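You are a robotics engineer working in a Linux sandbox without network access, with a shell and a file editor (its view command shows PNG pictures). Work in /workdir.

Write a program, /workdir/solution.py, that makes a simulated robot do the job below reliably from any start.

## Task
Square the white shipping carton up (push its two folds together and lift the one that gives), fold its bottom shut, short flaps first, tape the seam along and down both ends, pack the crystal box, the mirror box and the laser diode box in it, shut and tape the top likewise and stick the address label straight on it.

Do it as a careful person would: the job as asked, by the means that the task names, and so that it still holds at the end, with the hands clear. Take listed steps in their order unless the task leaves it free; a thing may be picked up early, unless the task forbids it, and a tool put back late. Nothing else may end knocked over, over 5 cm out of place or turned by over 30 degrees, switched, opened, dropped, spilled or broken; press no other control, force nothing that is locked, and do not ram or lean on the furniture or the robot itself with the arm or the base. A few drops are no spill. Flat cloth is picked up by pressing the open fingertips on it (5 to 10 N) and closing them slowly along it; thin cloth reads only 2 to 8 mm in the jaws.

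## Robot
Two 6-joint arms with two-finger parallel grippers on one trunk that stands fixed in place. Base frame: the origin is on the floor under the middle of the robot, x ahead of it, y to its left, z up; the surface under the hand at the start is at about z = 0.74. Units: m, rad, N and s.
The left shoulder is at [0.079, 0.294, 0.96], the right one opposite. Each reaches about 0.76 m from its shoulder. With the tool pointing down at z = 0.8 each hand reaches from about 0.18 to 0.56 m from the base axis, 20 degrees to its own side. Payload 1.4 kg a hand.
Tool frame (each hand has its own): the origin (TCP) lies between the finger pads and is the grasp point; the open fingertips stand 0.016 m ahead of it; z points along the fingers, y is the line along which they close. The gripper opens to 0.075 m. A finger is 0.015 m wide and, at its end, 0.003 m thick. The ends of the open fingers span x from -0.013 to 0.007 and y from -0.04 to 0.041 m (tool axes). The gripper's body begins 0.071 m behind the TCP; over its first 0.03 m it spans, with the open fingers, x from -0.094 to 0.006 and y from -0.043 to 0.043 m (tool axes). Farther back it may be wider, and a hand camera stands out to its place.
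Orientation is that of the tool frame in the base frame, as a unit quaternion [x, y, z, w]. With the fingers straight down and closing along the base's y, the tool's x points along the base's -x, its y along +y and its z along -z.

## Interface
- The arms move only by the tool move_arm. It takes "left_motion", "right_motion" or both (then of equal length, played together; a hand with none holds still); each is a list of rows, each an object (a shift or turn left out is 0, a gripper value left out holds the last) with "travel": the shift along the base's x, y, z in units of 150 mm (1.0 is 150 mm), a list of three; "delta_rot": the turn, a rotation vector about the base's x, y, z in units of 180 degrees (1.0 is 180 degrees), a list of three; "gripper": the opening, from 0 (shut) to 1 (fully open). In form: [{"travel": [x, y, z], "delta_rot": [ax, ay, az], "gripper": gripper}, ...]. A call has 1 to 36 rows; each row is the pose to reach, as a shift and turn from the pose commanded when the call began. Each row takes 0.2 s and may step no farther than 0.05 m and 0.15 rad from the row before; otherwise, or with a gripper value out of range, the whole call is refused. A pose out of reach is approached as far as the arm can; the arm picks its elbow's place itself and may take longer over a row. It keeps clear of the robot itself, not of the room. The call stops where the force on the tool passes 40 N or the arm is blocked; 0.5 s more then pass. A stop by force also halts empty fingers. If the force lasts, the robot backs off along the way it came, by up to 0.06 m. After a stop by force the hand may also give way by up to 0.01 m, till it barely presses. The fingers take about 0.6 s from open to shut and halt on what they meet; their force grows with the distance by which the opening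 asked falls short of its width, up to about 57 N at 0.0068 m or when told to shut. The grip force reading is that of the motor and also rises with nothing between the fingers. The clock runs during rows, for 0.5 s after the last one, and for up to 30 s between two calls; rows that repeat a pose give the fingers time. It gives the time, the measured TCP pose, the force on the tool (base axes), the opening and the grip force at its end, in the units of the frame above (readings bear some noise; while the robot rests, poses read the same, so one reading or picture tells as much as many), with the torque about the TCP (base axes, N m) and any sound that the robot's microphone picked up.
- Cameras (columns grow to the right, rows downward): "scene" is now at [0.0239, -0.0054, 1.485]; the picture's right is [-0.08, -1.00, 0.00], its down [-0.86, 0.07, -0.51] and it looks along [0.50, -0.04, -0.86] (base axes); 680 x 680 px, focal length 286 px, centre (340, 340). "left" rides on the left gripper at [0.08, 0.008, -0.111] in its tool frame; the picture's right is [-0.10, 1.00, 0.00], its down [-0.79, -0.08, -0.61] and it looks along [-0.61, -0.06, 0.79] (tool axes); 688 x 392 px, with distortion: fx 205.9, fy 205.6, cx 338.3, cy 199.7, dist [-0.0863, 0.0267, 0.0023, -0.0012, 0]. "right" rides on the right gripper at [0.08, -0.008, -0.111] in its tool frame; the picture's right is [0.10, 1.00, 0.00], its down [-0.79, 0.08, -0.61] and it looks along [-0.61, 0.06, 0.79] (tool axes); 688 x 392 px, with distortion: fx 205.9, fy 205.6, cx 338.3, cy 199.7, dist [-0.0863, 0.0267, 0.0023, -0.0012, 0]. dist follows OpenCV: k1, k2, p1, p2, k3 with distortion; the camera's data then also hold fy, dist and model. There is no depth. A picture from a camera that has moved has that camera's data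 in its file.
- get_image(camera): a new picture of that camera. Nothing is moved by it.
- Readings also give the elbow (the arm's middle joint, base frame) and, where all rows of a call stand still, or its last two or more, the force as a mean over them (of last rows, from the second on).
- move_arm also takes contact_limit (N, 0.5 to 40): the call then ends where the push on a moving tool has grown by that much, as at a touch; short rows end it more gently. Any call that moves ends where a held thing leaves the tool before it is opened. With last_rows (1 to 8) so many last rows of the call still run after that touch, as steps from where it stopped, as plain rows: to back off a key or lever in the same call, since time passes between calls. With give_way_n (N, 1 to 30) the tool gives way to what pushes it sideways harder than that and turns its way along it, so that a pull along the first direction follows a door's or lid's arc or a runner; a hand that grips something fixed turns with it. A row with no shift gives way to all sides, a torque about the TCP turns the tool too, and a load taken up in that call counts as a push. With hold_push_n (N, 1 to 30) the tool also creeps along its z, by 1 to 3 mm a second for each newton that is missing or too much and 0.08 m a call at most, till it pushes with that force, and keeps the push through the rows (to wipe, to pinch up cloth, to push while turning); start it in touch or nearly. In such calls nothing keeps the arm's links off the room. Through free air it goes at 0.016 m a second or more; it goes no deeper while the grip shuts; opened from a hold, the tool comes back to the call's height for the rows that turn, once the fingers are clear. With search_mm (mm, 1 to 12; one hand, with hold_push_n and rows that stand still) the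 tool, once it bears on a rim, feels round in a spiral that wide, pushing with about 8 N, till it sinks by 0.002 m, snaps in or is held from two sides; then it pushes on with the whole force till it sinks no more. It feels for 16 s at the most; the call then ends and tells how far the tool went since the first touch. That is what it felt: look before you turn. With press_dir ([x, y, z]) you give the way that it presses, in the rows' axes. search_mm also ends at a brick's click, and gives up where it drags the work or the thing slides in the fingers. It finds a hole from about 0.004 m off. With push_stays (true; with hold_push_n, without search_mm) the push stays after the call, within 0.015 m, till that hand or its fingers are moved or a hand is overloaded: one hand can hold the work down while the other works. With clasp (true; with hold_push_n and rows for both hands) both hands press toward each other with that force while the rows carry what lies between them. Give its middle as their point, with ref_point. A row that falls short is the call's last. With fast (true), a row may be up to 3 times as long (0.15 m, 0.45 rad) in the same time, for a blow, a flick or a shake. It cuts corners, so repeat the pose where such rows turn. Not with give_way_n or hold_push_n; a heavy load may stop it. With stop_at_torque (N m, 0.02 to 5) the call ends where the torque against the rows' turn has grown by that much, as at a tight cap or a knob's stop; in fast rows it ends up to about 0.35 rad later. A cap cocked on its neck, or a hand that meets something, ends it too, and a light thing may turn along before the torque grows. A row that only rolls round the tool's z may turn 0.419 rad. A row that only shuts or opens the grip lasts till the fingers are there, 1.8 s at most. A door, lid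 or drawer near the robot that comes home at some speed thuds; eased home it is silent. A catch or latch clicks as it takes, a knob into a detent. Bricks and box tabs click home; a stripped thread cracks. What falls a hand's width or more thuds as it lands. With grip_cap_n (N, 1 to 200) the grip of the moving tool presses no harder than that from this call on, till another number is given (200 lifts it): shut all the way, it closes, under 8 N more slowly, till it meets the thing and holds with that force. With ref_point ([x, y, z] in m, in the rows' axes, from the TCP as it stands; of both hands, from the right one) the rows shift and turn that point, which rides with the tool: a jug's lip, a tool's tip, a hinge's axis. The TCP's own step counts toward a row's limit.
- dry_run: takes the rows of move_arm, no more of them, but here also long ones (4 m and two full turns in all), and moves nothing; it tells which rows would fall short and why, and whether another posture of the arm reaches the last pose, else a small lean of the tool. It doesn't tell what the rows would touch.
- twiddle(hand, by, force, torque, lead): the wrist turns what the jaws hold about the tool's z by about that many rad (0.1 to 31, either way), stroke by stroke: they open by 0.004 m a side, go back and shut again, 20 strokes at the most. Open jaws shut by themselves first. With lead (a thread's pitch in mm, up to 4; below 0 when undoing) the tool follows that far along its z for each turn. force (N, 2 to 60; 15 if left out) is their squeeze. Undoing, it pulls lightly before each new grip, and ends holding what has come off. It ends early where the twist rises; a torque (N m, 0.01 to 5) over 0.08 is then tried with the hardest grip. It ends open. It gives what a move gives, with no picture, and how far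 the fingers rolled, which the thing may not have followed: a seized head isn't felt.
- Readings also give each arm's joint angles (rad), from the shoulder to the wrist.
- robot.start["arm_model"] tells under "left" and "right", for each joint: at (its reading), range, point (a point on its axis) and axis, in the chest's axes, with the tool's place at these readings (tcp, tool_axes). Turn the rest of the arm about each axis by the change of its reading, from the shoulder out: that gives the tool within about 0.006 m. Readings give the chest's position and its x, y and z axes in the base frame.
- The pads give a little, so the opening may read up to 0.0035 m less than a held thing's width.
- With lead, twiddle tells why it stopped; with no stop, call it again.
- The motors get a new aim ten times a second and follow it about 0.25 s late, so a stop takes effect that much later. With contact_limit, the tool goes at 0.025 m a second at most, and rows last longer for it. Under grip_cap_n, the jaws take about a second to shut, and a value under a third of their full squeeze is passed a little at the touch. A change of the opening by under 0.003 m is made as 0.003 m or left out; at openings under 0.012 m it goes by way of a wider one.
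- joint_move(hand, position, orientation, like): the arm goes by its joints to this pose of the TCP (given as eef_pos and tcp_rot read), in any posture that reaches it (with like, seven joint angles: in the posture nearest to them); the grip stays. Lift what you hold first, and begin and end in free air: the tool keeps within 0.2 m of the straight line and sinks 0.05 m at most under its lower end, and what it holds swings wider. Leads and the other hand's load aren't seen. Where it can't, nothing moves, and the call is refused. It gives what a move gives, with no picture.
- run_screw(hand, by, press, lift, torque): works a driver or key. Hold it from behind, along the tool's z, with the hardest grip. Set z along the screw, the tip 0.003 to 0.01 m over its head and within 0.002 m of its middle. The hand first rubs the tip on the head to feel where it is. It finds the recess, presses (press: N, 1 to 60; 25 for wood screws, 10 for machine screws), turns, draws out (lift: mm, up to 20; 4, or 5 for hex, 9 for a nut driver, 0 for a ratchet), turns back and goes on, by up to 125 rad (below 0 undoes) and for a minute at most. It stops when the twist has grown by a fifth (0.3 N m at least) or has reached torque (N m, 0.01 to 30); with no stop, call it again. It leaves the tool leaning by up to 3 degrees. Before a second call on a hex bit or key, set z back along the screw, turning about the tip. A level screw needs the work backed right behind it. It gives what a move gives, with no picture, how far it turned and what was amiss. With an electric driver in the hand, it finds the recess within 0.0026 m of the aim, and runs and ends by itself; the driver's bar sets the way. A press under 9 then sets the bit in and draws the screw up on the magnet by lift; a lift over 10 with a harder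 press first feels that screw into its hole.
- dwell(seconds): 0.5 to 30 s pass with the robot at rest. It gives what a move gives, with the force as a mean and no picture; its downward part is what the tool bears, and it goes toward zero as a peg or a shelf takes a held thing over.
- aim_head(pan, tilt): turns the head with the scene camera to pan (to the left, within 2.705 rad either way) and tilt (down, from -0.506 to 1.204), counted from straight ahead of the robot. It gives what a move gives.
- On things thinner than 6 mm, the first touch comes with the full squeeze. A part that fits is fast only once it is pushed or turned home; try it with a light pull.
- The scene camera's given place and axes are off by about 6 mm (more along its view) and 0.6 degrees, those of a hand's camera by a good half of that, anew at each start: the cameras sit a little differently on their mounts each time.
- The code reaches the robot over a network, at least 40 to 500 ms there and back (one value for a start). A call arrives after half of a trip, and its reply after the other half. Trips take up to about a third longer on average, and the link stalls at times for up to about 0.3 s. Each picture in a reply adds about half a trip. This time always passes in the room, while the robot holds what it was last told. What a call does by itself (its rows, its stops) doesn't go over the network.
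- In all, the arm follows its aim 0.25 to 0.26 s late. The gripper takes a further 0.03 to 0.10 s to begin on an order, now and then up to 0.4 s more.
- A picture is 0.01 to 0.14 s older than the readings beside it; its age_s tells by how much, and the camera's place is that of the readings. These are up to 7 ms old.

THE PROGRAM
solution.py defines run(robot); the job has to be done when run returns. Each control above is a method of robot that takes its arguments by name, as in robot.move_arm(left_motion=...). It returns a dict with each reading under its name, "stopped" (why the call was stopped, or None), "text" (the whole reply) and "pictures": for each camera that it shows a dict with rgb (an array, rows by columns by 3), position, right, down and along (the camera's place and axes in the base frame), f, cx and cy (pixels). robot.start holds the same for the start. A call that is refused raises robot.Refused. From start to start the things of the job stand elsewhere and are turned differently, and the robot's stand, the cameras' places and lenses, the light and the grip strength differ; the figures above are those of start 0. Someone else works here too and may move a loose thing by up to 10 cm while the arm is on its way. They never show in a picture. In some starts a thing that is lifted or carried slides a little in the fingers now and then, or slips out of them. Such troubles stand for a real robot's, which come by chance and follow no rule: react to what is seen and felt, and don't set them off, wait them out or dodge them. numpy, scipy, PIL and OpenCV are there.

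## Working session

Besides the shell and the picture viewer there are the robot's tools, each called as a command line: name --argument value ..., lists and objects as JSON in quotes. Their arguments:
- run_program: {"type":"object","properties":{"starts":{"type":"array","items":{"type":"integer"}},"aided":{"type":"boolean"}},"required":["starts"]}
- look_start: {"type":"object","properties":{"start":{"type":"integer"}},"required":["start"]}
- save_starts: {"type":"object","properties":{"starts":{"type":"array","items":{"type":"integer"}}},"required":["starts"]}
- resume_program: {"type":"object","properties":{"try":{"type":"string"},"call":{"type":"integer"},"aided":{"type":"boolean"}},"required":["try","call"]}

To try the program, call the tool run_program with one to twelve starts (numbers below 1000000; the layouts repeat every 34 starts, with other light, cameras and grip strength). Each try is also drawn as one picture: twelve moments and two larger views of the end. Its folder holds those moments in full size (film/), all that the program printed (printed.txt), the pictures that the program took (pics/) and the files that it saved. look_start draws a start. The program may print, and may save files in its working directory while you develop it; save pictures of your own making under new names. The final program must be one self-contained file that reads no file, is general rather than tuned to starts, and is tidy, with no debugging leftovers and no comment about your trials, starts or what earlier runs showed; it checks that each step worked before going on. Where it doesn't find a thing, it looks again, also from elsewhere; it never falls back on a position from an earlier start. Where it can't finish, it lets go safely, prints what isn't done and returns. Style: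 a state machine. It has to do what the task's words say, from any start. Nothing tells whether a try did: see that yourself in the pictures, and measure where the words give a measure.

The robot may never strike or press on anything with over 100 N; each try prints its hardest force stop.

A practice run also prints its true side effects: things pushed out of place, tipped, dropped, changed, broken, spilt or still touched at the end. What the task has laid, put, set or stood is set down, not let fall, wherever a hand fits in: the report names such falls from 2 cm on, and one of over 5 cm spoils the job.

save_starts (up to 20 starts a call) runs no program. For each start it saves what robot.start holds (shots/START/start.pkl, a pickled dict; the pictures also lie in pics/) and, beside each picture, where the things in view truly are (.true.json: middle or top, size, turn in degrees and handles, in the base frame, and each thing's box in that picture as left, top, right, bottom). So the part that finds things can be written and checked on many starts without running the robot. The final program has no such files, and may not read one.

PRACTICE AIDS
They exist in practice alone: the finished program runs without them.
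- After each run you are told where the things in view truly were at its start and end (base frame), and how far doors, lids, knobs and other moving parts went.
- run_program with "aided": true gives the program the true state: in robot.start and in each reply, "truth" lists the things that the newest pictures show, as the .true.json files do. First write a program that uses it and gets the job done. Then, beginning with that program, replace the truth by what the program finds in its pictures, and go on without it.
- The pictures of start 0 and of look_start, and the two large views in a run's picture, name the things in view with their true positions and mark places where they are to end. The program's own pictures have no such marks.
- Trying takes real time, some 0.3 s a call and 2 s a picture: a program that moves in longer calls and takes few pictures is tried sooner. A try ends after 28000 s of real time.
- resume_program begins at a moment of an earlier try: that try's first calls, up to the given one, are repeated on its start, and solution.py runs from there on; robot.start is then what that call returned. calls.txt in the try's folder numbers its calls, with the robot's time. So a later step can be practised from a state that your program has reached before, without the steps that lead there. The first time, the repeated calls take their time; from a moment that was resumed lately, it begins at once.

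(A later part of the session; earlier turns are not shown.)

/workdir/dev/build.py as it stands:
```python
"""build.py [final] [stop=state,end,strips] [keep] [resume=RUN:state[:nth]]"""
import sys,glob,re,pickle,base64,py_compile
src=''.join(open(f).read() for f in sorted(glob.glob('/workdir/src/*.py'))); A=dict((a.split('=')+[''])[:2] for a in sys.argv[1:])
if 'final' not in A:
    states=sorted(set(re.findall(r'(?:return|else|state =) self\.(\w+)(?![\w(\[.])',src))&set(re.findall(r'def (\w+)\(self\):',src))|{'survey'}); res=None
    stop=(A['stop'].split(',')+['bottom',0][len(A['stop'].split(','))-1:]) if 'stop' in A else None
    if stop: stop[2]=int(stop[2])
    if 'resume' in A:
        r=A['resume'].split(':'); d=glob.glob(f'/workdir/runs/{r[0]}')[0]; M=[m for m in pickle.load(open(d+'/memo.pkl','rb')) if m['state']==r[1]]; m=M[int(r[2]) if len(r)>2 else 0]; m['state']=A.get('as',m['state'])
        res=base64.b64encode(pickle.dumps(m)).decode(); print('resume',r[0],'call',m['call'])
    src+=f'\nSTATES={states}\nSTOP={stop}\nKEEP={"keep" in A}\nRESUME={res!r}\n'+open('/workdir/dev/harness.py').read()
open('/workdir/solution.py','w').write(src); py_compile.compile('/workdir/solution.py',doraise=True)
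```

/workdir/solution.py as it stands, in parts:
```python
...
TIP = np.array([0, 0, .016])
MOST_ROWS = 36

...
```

```bash
cd /workdir && cat src/40_things.py
```

```text
# ---------------------------------------------------------------- the things

PLATFORM = block((-.0705, .1555), .4047, (.893,))
BODY = [(Frame(0, 0, 0, 0), block((-.1, .172), .42, (0, .857)))]
LONG, WIDE, WALL, FLAP = .1115, .078, .051, .075
BOXES = {'mirror box': ('red', (.05, .05, .035)), 'laser diode box': ('blue', (.065, .045, .03)),
         'crystal box': ('green', (.085, .04, .035))}
FLAT_HALF, FLAT_SHIFT = np.array([.1268, .1833]), .0745
FLAT = [Part(block(*FLAT_HALF, (.0075,)) - block(0, FLAT_HALF[1], (0,))[:, 1:2] * .016 * Z, 'white', 'wood')]
FINGERS = [np.array([[.005, -.001, .016], [.005, .0025, .016], [-.035, 0, -.02], [.006, .0095, -.02]]) * [1, side, 1]
           + side * OPEN / 2 * Y for side in (1, -1)]
HAND_LINE = np.array([(.095, 0, -.1), (.095, .02, -.1), (.006, .043, -.1), (.006, .064, -.055), (.006, .05, -.02), (.007, .041, .016),
                      (-.013, .041, .016), (-.045, .04, -.02), (-.07, .042, -.045), (-.094, .043, -.071), (-.094, 0, -.071)])
HAND_SHAPE = np.concatenate([np.linspace(HAND_LINE[:-1], HAND_LINE[1:], 5).reshape(-1, 3) * [1, side, 1] for side in (1, -1)])
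GUN_SHAPE = block((-.06, .25), (-.045, .085), (0, .058))
FEEDER_SHAPE = block((-.06, .085), .06, (0, .076))
GUN = [Part(block((-.058, .07), (-.008, .012), (.013, .041)), 'red', 'not red'),
       Part(disc(.13, .029, .039, (.05,)), 'red', 'not red')]
OVERTURNED_GUN = [Part(block((-.058, .058), (-.012, .008), (.015, .043)), 'red', 'not red'),
                  Part(np.array([[.058, .012, .055], [.058, -.04, .055], [.155, -.04, .055], [.232, .035, .055]]), 'grey', 'not grey')]
LABEL_HALF, LABEL_HEIGHT = np.array([.057, .038]), .075
FEEDER = [Part(block((-.06, .055), LABEL_HALF[1], (LABEL_HEIGHT,)), 'white', 'not white'),
          Part(block((-.025, .083), .059, (0, .071)), 'dark', 'wood', block(*LABEL_HALF + .007, (LABEL_HEIGHT,)))]


def box_parts(name):
    colour, (length, width, height) = BOXES[name]
    corners = block(length / 2, width / 2, (0, height))
    return [Part(corners, colour, 'not ' + colour), Part(corners, 'not wood', 'wood')]


def lying_parts(bottom_shut):
    """The carton on a long wall; once its bottom is shut, that end is toward +x."""
    return [Part(block((-WALL - FLAP, WALL + (.003 if bottom_shut else FLAP)), LONG, (.002, 2 * WIDE - .002)), 'white', 'wood')]


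def standing_parts(rim, flaps):
    """The carton with its upper hinges at height rim; its upper flaps are 'up', 'long ones up', 'loose' or 'shut'."""
    body, whole = block(WIDE, LONG, (0, rim)), block(WIDE, LONG, (0, rim + FLAP))
    if flaps == 'up':
        return [Part(np.r_[block(WIDE, LONG - .001, (0, rim)), block(WIDE - .003, LONG - .003, (rim + FLAP - .001,))], 'white', 'wood')]
    if flaps == 'long ones up':
        long_flaps = [block((side * (WIDE - .003),) * 2, LONG - .004, (rim, rim + FLAP - .001)) for side in (1, -1)]
        return [Part(shape, 'white', 'wood', block(WIDE, LONG - .01, (.02, rim + FLAP - .015))) for shape in (body, *long_flaps)]
    return [Part(body, 'white', 'wood', whole if flaps == 'loose' else None)]


def carry(p, R, old, new):
    """Where a pose gets to that rides with a tool from its old pose to a new one."""
    return new[0] + new[1] @ old[1].T @ (p - old[0]), new[1] @ old[1].T @ R


class Eyes:
    """Takes pictures. The scene camera is trued on the robot's own platform, and the hands on what that camera sees."""

    def __init__(self, robot, arms):
        self.robot, self.arms, self.white, self.wood = robot, arms, None, None
        self.mount = {camera: np.zeros(6) for camera in ('scene', *HANDS)}

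    def look(self, camera='scene'):
        shot = self.robot.get_image(camera=camera)['pictures'][camera]
        p, R = camera_pose(shot, self.mount[camera])
        if camera in HANDS:
            p, R = carry(p, R, self.arms.reading(camera), self.arms.pose(camera))
        view = View(shot, p, R)
        return view if self.white is None else view.sort_colours(self.white, self.wood)

    def true_hand(self, hand, lookouts, landmarks):
        """Finds the arm's error and its camera's mount from how the landmarks and the fingers look from several poses."""
        cases = []
        for way in lookouts:
            self.arms.move(by_joints=True, hold=1, **{hand: [(*way, OPEN)]})
            view, (p, R) = self.look(hand), self.arms.reading(hand)

            def room(v, view=view, said=(p, R), q=joints(hand, p, R)):
                place, axes = tool_pose(hand, q + v[:6])
                return view.as_from(*carry(*camera_pose(view.shot, v[9:]), said, (place + v[6:9], axes)))

            cases += [(view, landmarks, room), (view, [Part(p + finger @ R.T, 'dark', 'not dark') for finger in FINGERS],
                                                lambda v, view=view: view.as_from(*camera_pose(view.shot, v[9:])))]
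        values, share = fit(cases, np.zeros(15), np.repeat([.015, .07, .015, .004, .005], 3), (30, 18, 12, 8, 5, 3, 2.5))
        if share < .22:
            raise Failed(f"the {hand} hand's pictures don't agree with the scene camera's")
        self.arms.error[hand], self.mount[hand] = values[:9], values[9:]
        self.arms.slacken(hand)

    def true_scene(self):
        """Finds the scene camera's mount and learns the colours of the card and the table; gives the picture it took."""
        self.white = None
        view = self.look()
        mount, share = fit([(view, [Part(PLATFORM, 'any', 'any')], lambda v: view.as_from(*camera_pose(view.shot, v)))],
                           np.zeros(6), [.006, .006, .012, .01, .01, .01], (12, 6, 3, 2.5))
        if share > .45:
            self.mount['scene'], view = mount, View(view.shot, *camera_pose(view.shot, mount))
        spots = np.array([[x, y, TABLE] for x in np.arange(.3, .58, .01) for y in np.arange(-.45, .3, .01)])
        rgb = sample(view.rgb, view.px(spots))
        r, g, b = rgb.T + 1
        wood = rgb[(b < .6 * r) & (g > .55 * r) & (g < .88 * r)]
        white = rgb[(b > .66 * r) & (b < 1.1 * r) & (g > np.median(wood[:, 1]))] if len(wood) else []
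        if min(len(wood), len(white)) < 20:
            raise Failed('the table with the carton is not in view')
        self.white, self.wood = np.median(white, axis=0), np.median(wood, axis=0)
        return view.sort_colours(self.white, self.wood)


def find_flat(view):
    """The flat carton's middle, its x across the flaps and its y toward the upper layer's short panel."""
    found = [view.locate(FLAT, Frame(*point[:2], 0), .06, range(0, 180, 6), .012, 4.)
             for _, point in view.patches('white', TABLE, .02)[:4]]
    if not found or max(share for _, share in found) < .6:
        found.append(view.locate(FLAT, Frame(.42, -.15, 0), .25, range(0, 180, 6), .012, 4.))
    frame, share = max(found, key=lambda f: f[1])
    if share < .35:
        return None
    slit = []
    for side in (1, -1):
        strip = [[x, side * y, .01] for y in np.arange(.018, .052, .002) for x in np.r_[-.115:-.06:.006, .06:.115:.006]]
        grey = sample(view.rgb, view.px(frame(strip)))[:, 1].reshape(17, -1).mean(1)
        slit.append(np.median(grey) - grey.min())
    guess = [*frame.p[:2], wrap(frame.yaw + (0 if slit[0] > slit[1] else 180))]
    return Frame(*fit([(view, FLAT, lambda v: Frame(*v))], guess, [.03, .03, 15], (3, 2.5))[0])


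def find_tube(view, near, bottom_shut):
    """The carton lying on a long wall: the middle of that wall, and the angle to which the end walls are raised."""
    def place(v):
        return lambda points: Frame(*v[:3])(points + points[:, 2:] * [0, -cos(v[3]), sin(v[3]) - 1])

    def fitted(opening):
        sheared = Part(place([0, 0, 0, opening])(parts[0].corners) - TABLE * Z, 'white', 'wood')
        start, _ = view.locate([sheared], near, .15, range(-36, 37, 6), .01, 4.)
        return fit([(view, parts, place)], [*start.pose, opening], [.03, .03, 15, 20], (9, 6, 4, 2.5))

    parts = lying_parts(bottom_shut)
    values, share = max(map(fitted, (90,) if bottom_shut else (90, 68, 46, 24)), key=lambda found: found[1])
    top = sample(view.rgb, view.px(place(values)(spread((-.1, .035), .085, 2 * WIDE))))[:, 1]
    even = np.percentile(top, 10) > .82 * np.percentile(top, 90)
    return (Frame(*values[:3]), values[3]) if share > .3 and even and not is_flat(view, near) else None


def is_flat(view, near):
    return view.locate(FLAT, near, .2, range(-36, 37, 6), .012, 4.)[1] > .55


def find_carton(view, near, rim, flaps, loose):
    """The middle of the standing carton, and the angle between its walls, which may vary as long as it is loose."""
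    def place(v):
        return lambda points: Frame(*v[:3])(points + points[:, :1] * [sin(v[3]) - 1, -cos(v[3]), 0] * loose)

    parts = standing_parts(rim, flaps)
    start, _ = view.locate(parts, near, .13, range(-42, 43, 6), .008, 3.)
    values, share = max((fit([(view, parts, place)], [*start.pose, a], [.03, .03, 15, 20], (8, 6, 4, 2.5))
                         for a in ((60, 75, 90) if loose else (90,))), key=lambda fitted: fitted[1])
    return (Frame(*values[:3]), values[3]) if share > .3 else None


def find_box(view, name, gun):
    colour, (length, width, height) = BOXES[name]
    found = [view.locate(box_parts(name), Frame(*point[:2], 0), .03, range(0, 180, 10), .004, 1.5)
             for area, point in view.patches(colour, TABLE + .7 * height, 2e-4, ['left'])
             if area < 2 * length * width and np.linalg.norm(gun.local(point) * [.45, 1, 0] - [.025, .01, 0]) > .06][:5]
    frame, share = max(found, key=lambda f: f[1], default=(None, 0))
    return frame if share > .45 else None


def shows_inside(view, carton, name):
    """Whether a box's colour shows through the opening of the upright carton."""
    return view.share(BOXES[name][0], carton(spread(WIDE - .005, LONG - .005, (.01, .04)))) > .005


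def find_gun(view):
    """The middle of the tape gun's handle, with x toward its head, and the parts that it shows."""
    for parts in (GUN, OVERTURNED_GUN):
        found = [view.locate(parts, Frame(*point[:2], 0), .05, range(0, 360, 8), .007, 2.)
                 for _, point in view.patches('red', TABLE + .04, .0012)[:3]]
        frame, share = max(found, key=lambda f: f[1], default=(None, 0))
        if share > .45:
            return frame, parts
    return None


def find_label(view):
    """The label on its feeder, with x from its free end into the feeder."""
    found = [view.locate(FEEDER, Frame(*point[:2], 0), .03, range(0, 360, 8), .005, 2.)
             for area, point in view.patches('white', TABLE + LABEL_HEIGHT, .002) if area < .015][:5]
    frame, share = max(found, key=lambda f: f[1], default=(None, 0))
    return frame if share > .45 else None



def refine(view, parts, frame):
    """The frame of a thing that is expected at about this one, or None if it isn't there. Glare may wash its colour out."""
    for shown in (parts, [Part(part.corners, 'not wood', 'any') for part in parts]):
        pose, share = fit([(view, shown, lambda v: Frame(*v))], frame.pose, [.015, .015, 8], (14, 8, 4, 2.5))
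        if share > .35 and Frame(*pose).off(frame) < .025:
            return Frame(*pose)
    return None


def refit_held(view, parts, tool, held):
    """The place and axes, in the tool's frame, of a thing that may have slid between the pads; None if it isn't there."""
    def pose(v):
        return turn(v[3:]) @ held[0] + v[:3], turn(v[3:]) @ held[1]

    def place(v):
        p, R = pose(v)
        return lambda points: tool[0] + (p + points @ R.T) @ tool[1].T

    values, share = max((fit([(view, parts, place)], [0, 0, 0, 0, pivot, 0], [.01, .002, .008, .02, .15, .02], (16, 10, 6, 4, 2.5))
                         for pivot in (-.15, 0, .15)), key=lambda fitted: fitted[1])
    return pose(values) if share > .25 else None


def free_table(view, movable):
    """Gives a function that tells how far points are from the table's edges and from whatever stands on it.

    What lies within the movable sets of corners counts as bare table.
    """
    shades = np.log(cv2.GaussianBlur(view.rgb, (0, 0), 1.2) + 8)
    even = np.linalg.norm(cv2.morphologyEx(shades, cv2.MORPH_GRADIENT, np.ones((3, 3))), axis=2) < .15
    _, labels = cv2.connectedComponents((even & (view.colours['bare'] > .4)).astype(np.uint8), connectivity=4)
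    grid = np.stack(np.meshgrid(np.arange(-.4, 1., .005), np.arange(-1., .8, .005), [TABLE], indexing='ij'), -1)[:, :, 0]
    pixels = np.clip(view.px(grid).round().astype(int), 0, np.array(labels.shape[::-1]) - 1)
    near = labels[pixels[130:220, 100:260, 1], pixels[130:220, 100:260, 0]]
    bare = (labels == np.bincount(near[near > 0]).argmax()).astype(np.uint8)
    table = cv2.fillConvexPoly(np.zeros_like(bare), cv2.convexHull(cv2.findNonZero(bare)), 1)
    for corners in movable:
        hull = cv2.convexHull(view.px(corners).astype(np.int32))
        cv2.polylines(cv2.fillConvexPoly(bare, hull, 1), [hull], True, 1, 18)
    bare = cv2.morphologyEx(bare, cv2.MORPH_CLOSE, np.ones((5, 5))) & table
    distance = .005 * cv2.distanceTransform(bare[pixels[..., 1], pixels[..., 0]], cv2.DIST_L2, 5)
    return lambda points: sample(distance, ((np.reshape(points, (-1, 3)) - grid[0, 0]) / .005)[:, 1::-1])


def clearance(path, solids):
    """How far the open hand stays from solids, each a frame and its corners, at the waypoints of a path."""
    points = np.concatenate([p + HAND_SHAPE @ R.T for p, R, *_ in path])
    return min((np.maximum(corners.min(0) - frame.local(points), frame.local(points) - corners.max(0)).max(1).min()
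                for frame, corners in solids), default=1.)
```

View /workdir/runs/127_start57/film/09_1371s.png

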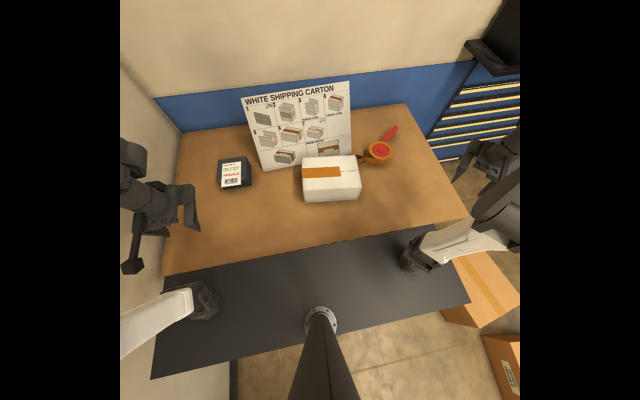

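```bash
cd /workdir && for d in runs/{09,10,11,12}*_start*; do [ -f $d/log.txt ] && grep -H "held thing left" $d/log.txt | grep -v "!!" | sed -E 's/runs.//; s/.log.txt: */ /; s/_start/:/; s/ [lr] e\[.* g([0-9]+) m-?[0-9]+/ g\1/; s/stopped in //; s/\(.* hand.*//' | cut -c1-110; done
```

```text
091:1 40 [64] make_room:1007 g24  row 3 
093:0 620 [1138] lay_gun:1043<return_gun:1488 g0 H[-60,12,69] gf44  row 4 
102:35 40 [61] make_room:1021 g24  row 3 
105:60 69 [96] lay_gun:1051<turn_gun:1065 g0 H[-43,21,67] gf32  row 5 
111:126 549 [1078] tape:1394 g0 thud row 26 
111:47 290 [536] put_back:869<tape:1405 g0 H[58,-18,70] gf46  row 32 
111:47 591 [1119] put_back:869<tape:1405 g0 H[33,-23,91] gf46 thud row 32 
115:126 570 [1091] tape:1398 g0 H[120,-48,26] gf41 thud row 3 
127:57 290 [614] tape:1461 g0 H[54,-7,78] gf40  row 1 
127:57 622 [1321] tape:1461 g0 thud row 23 
127:61 564 [1068] tape:1459 g0 H[47,-10,70] gf40  row 4 
127:61 590 [1111] tape:1461 g0  row 5 
127:61 616 [1154] tape:1461 g0  row 5 
127:61 702 [1295] lay_gun:1116<return_gun:1584 g0 H[-50,5,63] gf41  row 1 
```

```bash
cd /workdir && grep -n "^== tape" runs/127_start57/log.txt | cut -c1-50 && python3 dev/build.py resume=127_start57:tape:4 stop=check_tape,top,1 && sed -i 's/^MOST_ROWS = 36/MOST_ROWS = 3/' solution.py
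```

```text
207:== tape bottom call 205 t 431 | C[0.329, -0.07
306:== tape bottom call 277 t 593 | C[0.498, -0.09
334:== tape bottom call 303 t 641 | C[0.498, -0.09
596:== tape top call 532 t 1122 | C[0.352, -0.134,
703:== tape top call 609 t 1294 | C[0.519, -0.148,
731:== tape top call 635 t 1347 | C[0.519, -0.148,
748:== tape top call 650 t 1371 | C[0.519, -0.148,
765:== tape top call 665 t 1395 | C[0.519, -0.148,
resume 127_start57 call 609
```

resume_program --try "127_start57" --call 609 --aided true

```text
start 57: the program ran to its end; ended at 1361 s after 51 calls; force stops 0; side effects: none; picture: runs/128_start57/film.png
truly, at the start (base frame, m): white shipping carton middle [0.395, -0.004, 0.742], turned -113.0 degrees; crystal box middle [0.351, 0.317, 0.757], turned 160.0 degrees; white shipping carton inside top [0.354, 0.013, 0.818], turned -113.0 degrees; mirror box middle [0.438, 0.241, 0.757], turned -12.0 degrees; laser diode box middle [0.276, 0.195, 0.755], turned -55.0 degrees; address label middle [0.53, 0.256, 0.815], turned -91.0 degrees; white shipping carton back bottom flap middle [0.255, -0.108, 0.751], turned to 0.0 degrees (shut 90.0, open 0.0); white shipping carton front bottom flap middle [0.313, 0.03, 0.742], turned to 0.0 degrees (shut 90.0, open 0.0); white shipping carton left bottom flap middle [0.33, 0.061, 0.748], turned to 0.0 degrees (shut 90.0, open 0.0); white shipping carton back wall middle [0.337, -0.142, 0.751], turned to 178.0 degrees (shut 90.0, open 0.0); white shipping carton left wall middle [0.408, 0.028, 0.748], turned to 2.0 degrees (shut 90.0, open 0.0); label feeder middle [0.556, 0.256, 0.777], turned -91.0 degrees; white shipping carton back top flap middle [0.419, -0.177, 0.751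], turned to 0.0 degrees (shut 90.0, open 0.0); white shipping carton front top flap middle [0.477, -0.039, 0.742], turned to 0.0 degrees (shut 90.0, open 0.0); white shipping carton left top flap middle [0.487, -0.005, 0.748], turned to 0.0 degrees (shut 90.0, open 0.0); leaflet middle [0.676, -0.064, 0.873], turned -87.0 degrees
truly, at the end (base frame, m): white shipping carton middle [0.519, -0.148, 0.792], turned -98.0 degrees; crystal box middle [0.401, -0.168, 0.764], turned 168.0 degrees; white shipping carton inside top [0.443, -0.138, 0.748], turned -98.0 degrees; mirror box middle [0.461, -0.078, 0.765], turned 81.0 degrees; laser diode box middle [0.462, -0.146, 0.76], turned -7.0 degrees; address label middle [0.53, 0.256, 0.815], turned -91.0 degrees; white shipping carton right wall middle [0.428, -0.249, 0.792], turned to 89.3 degrees (shut 90.0, open 0.0); white shipping carton right top flap middle [0.433, -0.211, 0.839], turned to 89.9 degrees (shut 90.0, open 0.0); label feeder middle [0.556, 0.256, 0.777], turned -91.0 degrees; red tape gun middle [0.519, -0.618, 0.767], turned -157.0 degrees; white shipping carton back top flap middle [0.404, -0.134, 0.843], turned to 90.2 degrees (shut 90.0, open 0.0); white shipping carton back wall middle [0.366, -0.129, 0.792], turned to 90.7 degrees (shut 90.0, open 0.0); white shipping carton left wall middle [0.457, -0.028, 0.792], turned to 89.3 degrees (shut 90.0, open 0.0)
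truly, parts that move: white shipping carton back bottom flap turns from 90 (shut) to 0 (open) degrees: 0 at the start, -21.2 to 90.3 on the way, 90 at the end; white shipping carton front bottom flap turns from 90 (shut) to 0 (open) degrees: 0 at the start, -9.8 to 90.3 on the way, 90 at the end; white shipping carton left bottom flap turns from 90 (shut) to 0 (open) degrees: 0 at the start, -0.8 to 93.9 on the way, 89.7 at the end; white shipping carton back wall turns from 90 (shut) to 0 (open) degrees: 178 at the start, 45 to 178 on the way, 90.7 at the end; white shipping carton left wall turns from 90 (shut) to 0 (open) degrees: 2 at the start, 2 to 135 on the way, 89.3 at the end; white shipping carton back top flap turns from 90 (shut) to 0 (open) degrees: 0 at the start, -20.2 to 90.3 on the way, 90.2 at the end; white shipping carton front top flap turns from 90 (shut) to 0 (open) degrees: 0 at the start, -11.1 to 90.3 on the way, 90.1 at the end; white shipping carton left top flap turns from 90 (shut) to 0 (open) degrees: 0 at the start, 0 to 98.2 on the way, 89.9 at the end
tape: the arm was stopped (stopped in row 3 (right hand): the held thing left the tool; the commanded pose is now the measured one)
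The job is at its end.
```

```bash
cd /workdir && grep -n "  H \|!!" runs/128*/log.txt | sed -n '12,40p' | cut -c1-150
```

```text
18:     H 1313.3 [ 0.309 -0.496  0.943] [-55. -68. 178.] [0.374, -0.565, 0.769] 0 0.075 0.2 
19:     H 1314.7 [ 0.345 -0.487  0.928] [ -5. -55. 170.] [0.374, -0.565, 0.769] 0 0.075 0.0 
20:     H 1316.1 [ 0.379 -0.472  0.91 ] [ 33. -23. 165.] [0.374, -0.565, 0.769] 0 0.075 0.1 
22:     H 1317.5 [ 0.381 -0.474  0.86 ] [ 50. -21. 117.] [0.374, -0.565, 0.769] 0 0.075 0.1 
25:     H 1319.3 [ 0.382 -0.473  0.825] [ 63. -20.  86.] [0.374, -0.565, 0.769] 0 0.0521 0.1 
26:     H 1320.7 [ 0.383 -0.475  0.786] [ 76. -18.  49.] [0.374, -0.565, 0.769] 0 0.0521 0.1 
27:     H 1321.9 [ 0.383 -0.475  0.773] [ 81. -19.  36.] [0.374, -0.565, 0.769] 0 0.0521 0.0 
29:     H 1323.8 [ 0.383 -0.474  0.771] [ 82. -17.  35.] [0.372, -0.564, 0.769] 0 0.0218 52.4 
32:     H 1325.7 [ 0.377 -0.474  0.788] [ 80. -17.  36.] [0.367, -0.563, 0.784] 1 0.0218 52.9 
33:     H 1326.7 [ 0.376 -0.477  0.8  ] [ 81. -17.  37.] [0.366, -0.567, 0.798] 2 0.0218 53.0 
35:     H 1328.1 [ 0.386 -0.475  0.872] [ 82. -17.  37.] [0.373, -0.565, 0.871] 2 0.0218 53.6 
36:     H 1329.5 [ 0.398 -0.472  0.931] [ 81. -17.  37.] [0.38, -0.56, 0.922] 3 0.0218 52.9 
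37:     H 1330.8 [ 0.413 -0.463  0.964] [ 82. -18.  35.] [0.386, -0.544, 0.934] 19 0.0218 53.0 
38:     H 1332.2 [ 0.428 -0.455  0.999] [ 82. -18.  34.] [0.397, -0.525, 0.95] 34 0.0218 53.3 
39:     H 1333.6 [ 0.446 -0.449  1.032] [ 84. -18.  33.] [0.414, -0.502, 0.965] 49 0.0218 52.7 
40:     H 1335.1 [ 0.446 -0.439  1.052] [ 84. -18.  31.] [0.415, -0.475, 0.974] 61 0.0218 52.9 
41:     H 1337.0 [ 0.443 -0.427  1.09 ] [116. -42.  34.] [0.415, -0.475, 0.974] 61 0.0 36.2 thud
43:!! tape Failed('the arm was stopped (stopped in row 3 (right hand): the held thing left the tool; the commanded pose is now the measured one)')
44:     H 1338.1 [ 0.443 -0.427  1.09 ] [116. -42.  35.] [0.415, -0.475, 0.974] 61 0.0 36.3 
46:     H 1339.8 [ 0.443 -0.427  1.09 ] [116. -42.  35.] [0.415, -0.475, 0.974] 61 0.012 0.1 
48:     H 1341.1 [ 0.423 -0.432  1.118] [126. -44.  68.] [0.415, -0.475, 0.974] 61 0.012 0.1 
49:     H 1342.5 [ 0.41  -0.436  1.155] [149. -45. 101.] [0.415, -0.475, 0.974] 61 0.012 0.1 
50:     H 1343.7 [ 0.41  -0.435  1.182] [170. -46. 116.] [0.415, -0.475, 0.974] 61 0.012 0.0 
52:     H 1345.1 [ 0.366 -0.466  1.12 ] [ 51. -30. 142.] [0.415, -0.475, 0.974] 61 0.012 0.1 
53:     H 1346.5 [ 0.306 -0.48   1.064] [-55.  33. 127.] [0.415, -0.475, 0.974] 61 0.012 0.1 
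54:     H 1347.8 [ 0.24  -0.484  1.019] [-119.  119.   68.] [0.415, -0.475, 0.974] 61 0.012 0.1 
55:     H 1349.0 [ 0.217 -0.481  1.008] [-132.  146.   41.] [0.415, -0.475, 0.974] 61 0.012 0.1 
57:     H 1350.0 [ 0.217 -0.481  1.008] [-132.  146.   41.] [0.415, -0.475, 0.974] 61 0.012 0.1 
59:     H 1351.6 [ 0.217 -0.481  1.008] [-132.  146.   41.] [0.415, -0.475, 0.974] 61 0.012 0.1 
```

```bash
cd /workdir && cat dev/lib.py | cut -c1-200; ls shots | tr '\n' ' '; cat src/30_view.py
```

```text
import glob,sys,pickle
exec(''.join(open(f).read() for f in sorted(glob.glob('/workdir/src/[0-5]*.py'))))
log=lambda *a:None
def views(run,cam='scene'):
    d=sorted(glob.glob(f'/workdir/runs/{run}'))[-1]; M=pickle.load(open(d+'/memo.pkl','rb'))[-1]; E=M['eyes']
    for i,p in enumerate(pickle.load(open(d+'/pics.pkl','rb'))):
        if p['cam']!=cam or p['who'].startswith('survey') or '<survey' in p['who']: continue
        P,R=camera_pose(p['pic'],E['mount'][cam])
        if cam!='scene':
            rd=np.array(p['read'][cam+'_eef_pos']),Rotation.from_quat(p['read'][cam+'_tcp_rot']).as_matrix(); e=M['arms']['error'][cam]
            a,b=tool_pose(cam,joints(cam,*rd)+e[:6]); p['tool']=(a+e[6:],b); P,R=carry(P,R,rd,p['tool'])
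        yield i,View(p['pic'],P,R).sort_colours(E['white'],E['wood']),p
import json,re
def run_view(run,name):
    """a scene picture of a run, from its pics folder"""
    d=sorted(glob.glob(f'/workdir/runs/{run}'))[-1]; E=pickle.load(open(d+'/memo.pkl','rb'))[-1]['eyes']
    shot=json.load(open(f'{d}/pics/{name}.json')); shot['rgb']=cv2.imread(f'{d}/pics/{name}.png')[...,::-1]
    return View(shot,*camera_pose(shot,E['mount'][name.split('_')[1]])).sort_colours(E['white'],E['wood'])
def job_of(run,k=1):
    d=sorted(glob.glob(f'/workdir/runs/{run}'))[-1]; return pickle.load(open(d+'/memo.pkl','rb'))[k]['job']
import os
def pic_after(run,call):
    """the name of the first picture taken after a call"""
    d=sorted(glob.glob(f'/workdir/runs/{run}'))[-1]
    calls=[int(l.split()[0]) for l in open(d+'/calls.txt') if 'get_image' in l]
    pics=sorted({f[:-4] for f in os.listdir(d+'/pics') if f.endswith('.png')},key=lambda f:int(f.split('_')[0]))[-len(calls):]
    return next((p for c,p in zip(calls,pics) if c>call),None)
0 1 10 11 12 13 14 15 16 17 18 19 2 20 21 22 23 24 25 26 27 28 29 3 30 31 32 33 4 5 6 7 8 9 
# ---------------------------------------------------------------- seeing

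def ramp(value, low, high):
    return np.clip((value - low) / (high - low), 0, 1)


def sample(image, uv):
    flat = np.asarray(uv, np.float32).reshape(-1, np.shape(uv)[-2], 2)
    out = cv2.remap(image, flat[..., 0], flat[..., 1], cv2.INTER_LINEAR, borderMode=cv2.BORDER_CONSTANT)
    return out.reshape(np.shape(uv)[:-1] + image.shape[2:])


def block(x, y, z):
    """The corners of a box with the given ranges; a single number is a half width."""
    x, y = ((-v, v) if np.isscalar(v) else v for v in (x, y))
    return np.array([[a, b, c] for a in x for b in y for c in z], float)


def spread(x, y, z):
    """Points spread evenly through a block."""
    corners = block(x, y, np.ravel(z))
    return corners.min(0) + np.ptp(corners, axis=0) * np.array(list(np.ndindex(6, 6, 6))) / 5


def disc(x, y, radius, heights):
    return np.array([[x + radius * cos(a), y + radius * sin(a), z] for a in range(0, 360, 20) for z in heights])


class Part:
    """A convex part of a thing, told by the colours inside and outside its outline.

    Where the outline runs inside the hull of `hidden`, something may cover it, and it isn't used.
    """

    def __init__(self, corners, inside, outside, hidden=None):
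        self.corners, self.inside, self.outside, self.hidden = corners, inside, outside, hidden


def camera_pose(shot, mount):
    """The place and axes of a camera that is shifted and turned by mount from where it is said to be."""
    R = Rotation.from_matrix(np.column_stack([shot[k] for k in ('right', 'down', 'along')])).as_matrix()
    return np.array(shot['position']) + R @ mount[:3], R @ turn(mount[3:])


class View:
    """A picture with its camera."""

    def __init__(self, shot, p, R):
        self.shot, self.rgb, self.p, self.R = shot, np.asarray(shot['rgb'], np.float32), p, R
        self.focal = np.array([shot['f'], shot.get('fy', shot['f'])], float)
        self.centre = np.array([shot['cx'], shot['cy']], float) - .5
        self.dist = np.array(shot.get('dist', np.zeros(5)), float)
        self.colours = {}

    def as_from(self, p, R):
        """Moves points so that they show in this view as they would from another place and axes."""
        return lambda points: self.p + (points - p) @ R @ self.R.T

    def px(self, points):
        c = (np.asarray(points) - self.p) @ self.R
        xy = c[..., :2] / np.maximum(c[..., 2:], 1e-3)
        if self.dist.any():
            k1, k2, p1, p2, k3 = self.dist
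            x, y = xy[..., 0], xy[..., 1]
            r2 = x * x + y * y
            k = 1 + r2 * (k1 + r2 * (k2 + r2 * k3))
            xy = np.stack([x * k + 2 * p1 * x * y + p2 * (r2 + 2 * x * x), y * k + p1 * (r2 + 2 * y * y) + 2 * p2 * x * y], -1)
        return xy * self.focal + self.centre

    def ground(self, uv, z):
        """The points at height z that are seen at these pixels."""
        K = np.array([[self.focal[0], 0, self.centre[0]], [0, self.focal[1], self.centre[1]], [0, 0, 1]])
        xy = cv2.undistortPoints(np.asarray(uv, float).reshape(-1, 1, 2), K, self.dist).reshape(-1, 2)
        rays = np.column_stack([xy, np.ones(len(xy))]) @ self.R.T
        return self.p + rays * ((z - self.p[2]) / rays[:, 2:])

    def sort_colours(self, white, wood):
        """Makes a map from 0 to 1 for each colour that matters, given how the card and the table look."""
        r, g, b = np.moveaxis((self.rgb + 4) / (white + 4), 2, 0)
        wr, wg, wb = (wood + 4) / (white + 4)
        pale = np.log(b / r / (wb / wr)) / np.log(wr / wb)
        tint = np.log(g / r) - (1 - np.clip(pale, -1, 1)) * np.log(wg / wr)
        neutral = ramp(pale, .35, .65) * ramp(pale, 1.6, 1.35) * ramp(abs(tint), .25, .15)
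        self.colours = {
            'white': neutral * ramp(g, .42, .54),
            'grey': neutral,
            'dark': ramp(pale, .4, .65) * ramp(np.maximum(np.maximum(r, g), b), .5, .38) * ramp(abs(tint), .35, .2),
            'wood': ramp(pale, .6, .35) * ramp(abs(tint), .3, .2) * ramp(r / wr, .3, .45),
            'bare': ramp(abs(pale), .3, .2) * ramp(abs(tint), .12, .07) * ramp(r / wr, .55, .68),
            'tape': ramp(pale, .2, -.15) * ramp(g / r, .35, .45) * ramp(r, .25, .35),
            'red': ramp(g / r, .56, .42) * ramp(b / g, .5, .7) * ramp(r, .15, .25),
            'green': ramp(g / np.maximum(r, b), 1.15, 1.4),
            'blue': ramp(b / np.maximum(r, g), 1.2, 1.5) * ramp(b, .2, .3),
            'any': np.ones_like(r)}
        self.colours = {k: v.astype(np.float32) for k, v in self.colours.items()}
        return self

    def map(self, colour):
        return 1 - self.colours[colour[4:]] if colour.startswith('not ') else self.colours[colour]

    def share(self, colour, points):
        """How much of the points, given in the base frame, shows this colour."""
        return float(sample(self.map(colour), self.px(points)).mean())

    def outline(self, part, place, spacing=4.):
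        """Points on the part's outline, in its own frame, and the outward directions in the picture."""
        if ((place(part.corners) - self.p) @ self.R[:, 2]).min() < .01:
            return np.zeros((0, 3)), np.zeros((0, 2))
        uv = self.px(place(part.corners))
        hull = cv2.convexHull(uv.astype(np.float32), returnPoints=False)[:, 0]
        ends = np.roll(hull, -1)
        along = np.concatenate([[0], np.cumsum(np.linalg.norm(uv[ends] - uv[hull], axis=1))])
        stations = np.linspace(0, along[-1], int(np.clip(along[-1] / spacing, 24, 140)), endpoint=False) + .3
        edge = np.searchsorted(along, stations) - 1
        t = ((stations - along[edge]) / np.diff(along)[edge])[:, None]
        a, b = part.corners[hull[edge]], part.corners[ends[edge]]
        points = a + t * (b - a)
        here = self.px(place(points))
        normals = (self.px(place(points + .01 * (b - a))) - here)[:, ::-1] * [1, -1]
        normals /= np.linalg.norm(normals, axis=1)[:, None]
        normals *= np.sign(((here - uv.mean(0)) * normals).sum(1))[:, None]
        free = ((here > 0) & (here < self.rgb.shape[1::-1])).all(1)
        if part.hidden is not None:
            cover = cv2.convexHull(self.px(place(part.hidden)).astype(np.float32))
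            free &= [cv2.pointPolygonTest(cover, tuple(map(float, q)), False) < 0 for q in here + 1.5 * normals]
        return points[free], normals[free]

    def edges(self, part, uv, normals, reach):
        """For each outline point, the part's edge within reach along the normal, and whether there is one."""
        steps = np.arange(-reach - 2.5, reach + 2.51, .5)
        lines = uv[:, None] + steps[None, :, None] * normals[:, None]
        across = normals[:, None, ::-1] * [1, -1]
        rgb = sum(sample(self.rgb, lines + k * across) for k in (-1, 0, 1)) / 3
        strength = np.linalg.norm(rgb[:, 7:-3] - rgb[:, 3:-7], axis=2)
        if self.colours:
            inside, outside = sample(self.map(part.inside), lines), sample(self.map(part.outside), lines)
            fitting = np.maximum(inside[:, :-10], inside[:, 2:-8]) * np.maximum(outside[:, 10:], outside[:, 8:-2])
        else:
            fitting = np.ones_like(strength)
        steps, best = steps[5:-5], (strength * fitting).argmax(1)
        peak = np.take_along_axis(strength, best[:, None], 1)
        weight = np.maximum(strength - .6 * peak, 0) * (abs(steps - steps[best][:, None]) < 1.6)
        offset = (weight * steps).sum(1) / (weight.sum(1) + 1e-9)
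        found = (peak[:, 0] > 12) & (fitting[np.arange(len(best)), best] > .4) & (abs(offset) < reach - .4)
        return uv + offset[:, None] * normals, found

    def locate(self, parts, near, radius, turns, step=.008, gap=3.):
        """Finds a thing that stands within radius of a place, turned by one of the angles from it.

        Gives its frame and the share of its outline that was found.
        """
        grid = np.arange(-radius, radius + 1e-9, step)
        shifts = np.array([[x, y, 0] for x in grid for y in grid if np.hypot(x, y) <= radius + step])
        soft = {k: cv2.blur(self.map(k), (3, 3)) for part in parts for k in (part.inside, part.outside)}
        candidates = []
        for angle in turns:
            frame, score = Frame(*near.p[:2], near.yaw + angle), np.zeros(len(shifts))
            for part in parts:
                points, normals = self.outline(part, frame, 9.)
                if len(points):
                    uv = self.px(frame(points) + shifts[:, None])
                    score += (sample(soft[part.inside], uv - gap * normals) * sample(soft[part.outside], uv + gap * normals)).sum(1)
            candidates.append((score.max(), frame.pose + shifts[score.argmax()]))
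        candidates.sort(key=lambda c: -c[0])
        pose, share = max((fit([(self, parts, lambda v: Frame(*v))], guess, [.03, .03, 15]) for _, guess in candidates[:3]),
                          key=lambda fitted: fitted[1])
        return Frame(*pose), share

    def patches(self, colour, z, least_area, hands=HANDS):
        """The middles, at height z, of the patches of a colour that lie within range of the hands, largest first."""
        count, _, stats, middles = cv2.connectedComponentsWithStats((self.colours[colour] > .5).astype(np.uint8))
        found = []
        for size, middle in zip(stats[1:, cv2.CC_STAT_AREA], middles[1:]):
            point = self.ground(middle, z)[0]
            area = size * ((point - self.p) @ self.R[:, 2]) ** 2 / self.focal.prod()
            if area > least_area and min(np.linalg.norm((point - shoulder(h))[:2]) for h in hands) < .75:
                found.append((area, point))
        return sorted(found, key=lambda patch: -patch[0])



def fit(cases, guess, spread, reaches=(6, 4, 2.5)):
    """Refines the numbers for which, in each case (view, parts, place), place(numbers) lays the parts on their edges.

    Gives the numbers and the share of the outlines that was found.
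    """
    values, spread, share = np.array(guess, float), np.array(spread, float), 0.
    for reach in reaches:
        seen, total = [], 0
        for view, parts, place in cases:
            marked, placed = [np.zeros((0, 7))], place(values)
            for part in parts:
                points, normals = view.outline(part, placed)
                if len(points):
                    marks, found = view.edges(part, view.px(placed(points)), normals, reach)
                    marked.append(np.column_stack([points, normals, marks])[found])
                total += len(points)
            seen.append(np.concatenate(marked))
        if sum(map(len, seen)) < 6:
            return values, 0.

        def misses(v):
            return np.concatenate([((view.px(place(v)(s[:, :3])) - s[:, 5:]) * s[:, 3:5]).sum(1)
                                   for (view, _, place), s in zip(cases, seen)])

        def costs(v):
            miss = misses(v) * 6 / reach
            return np.append(np.sign(miss) * np.sqrt(np.log1p(miss ** 2)), (v - guess) / spread)

        values = least_squares(costs, values, x_scale=spread, max_nfev=20).x
        share = np.sum(abs(misses(values)) < 1.2) / total
    return values, share
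```

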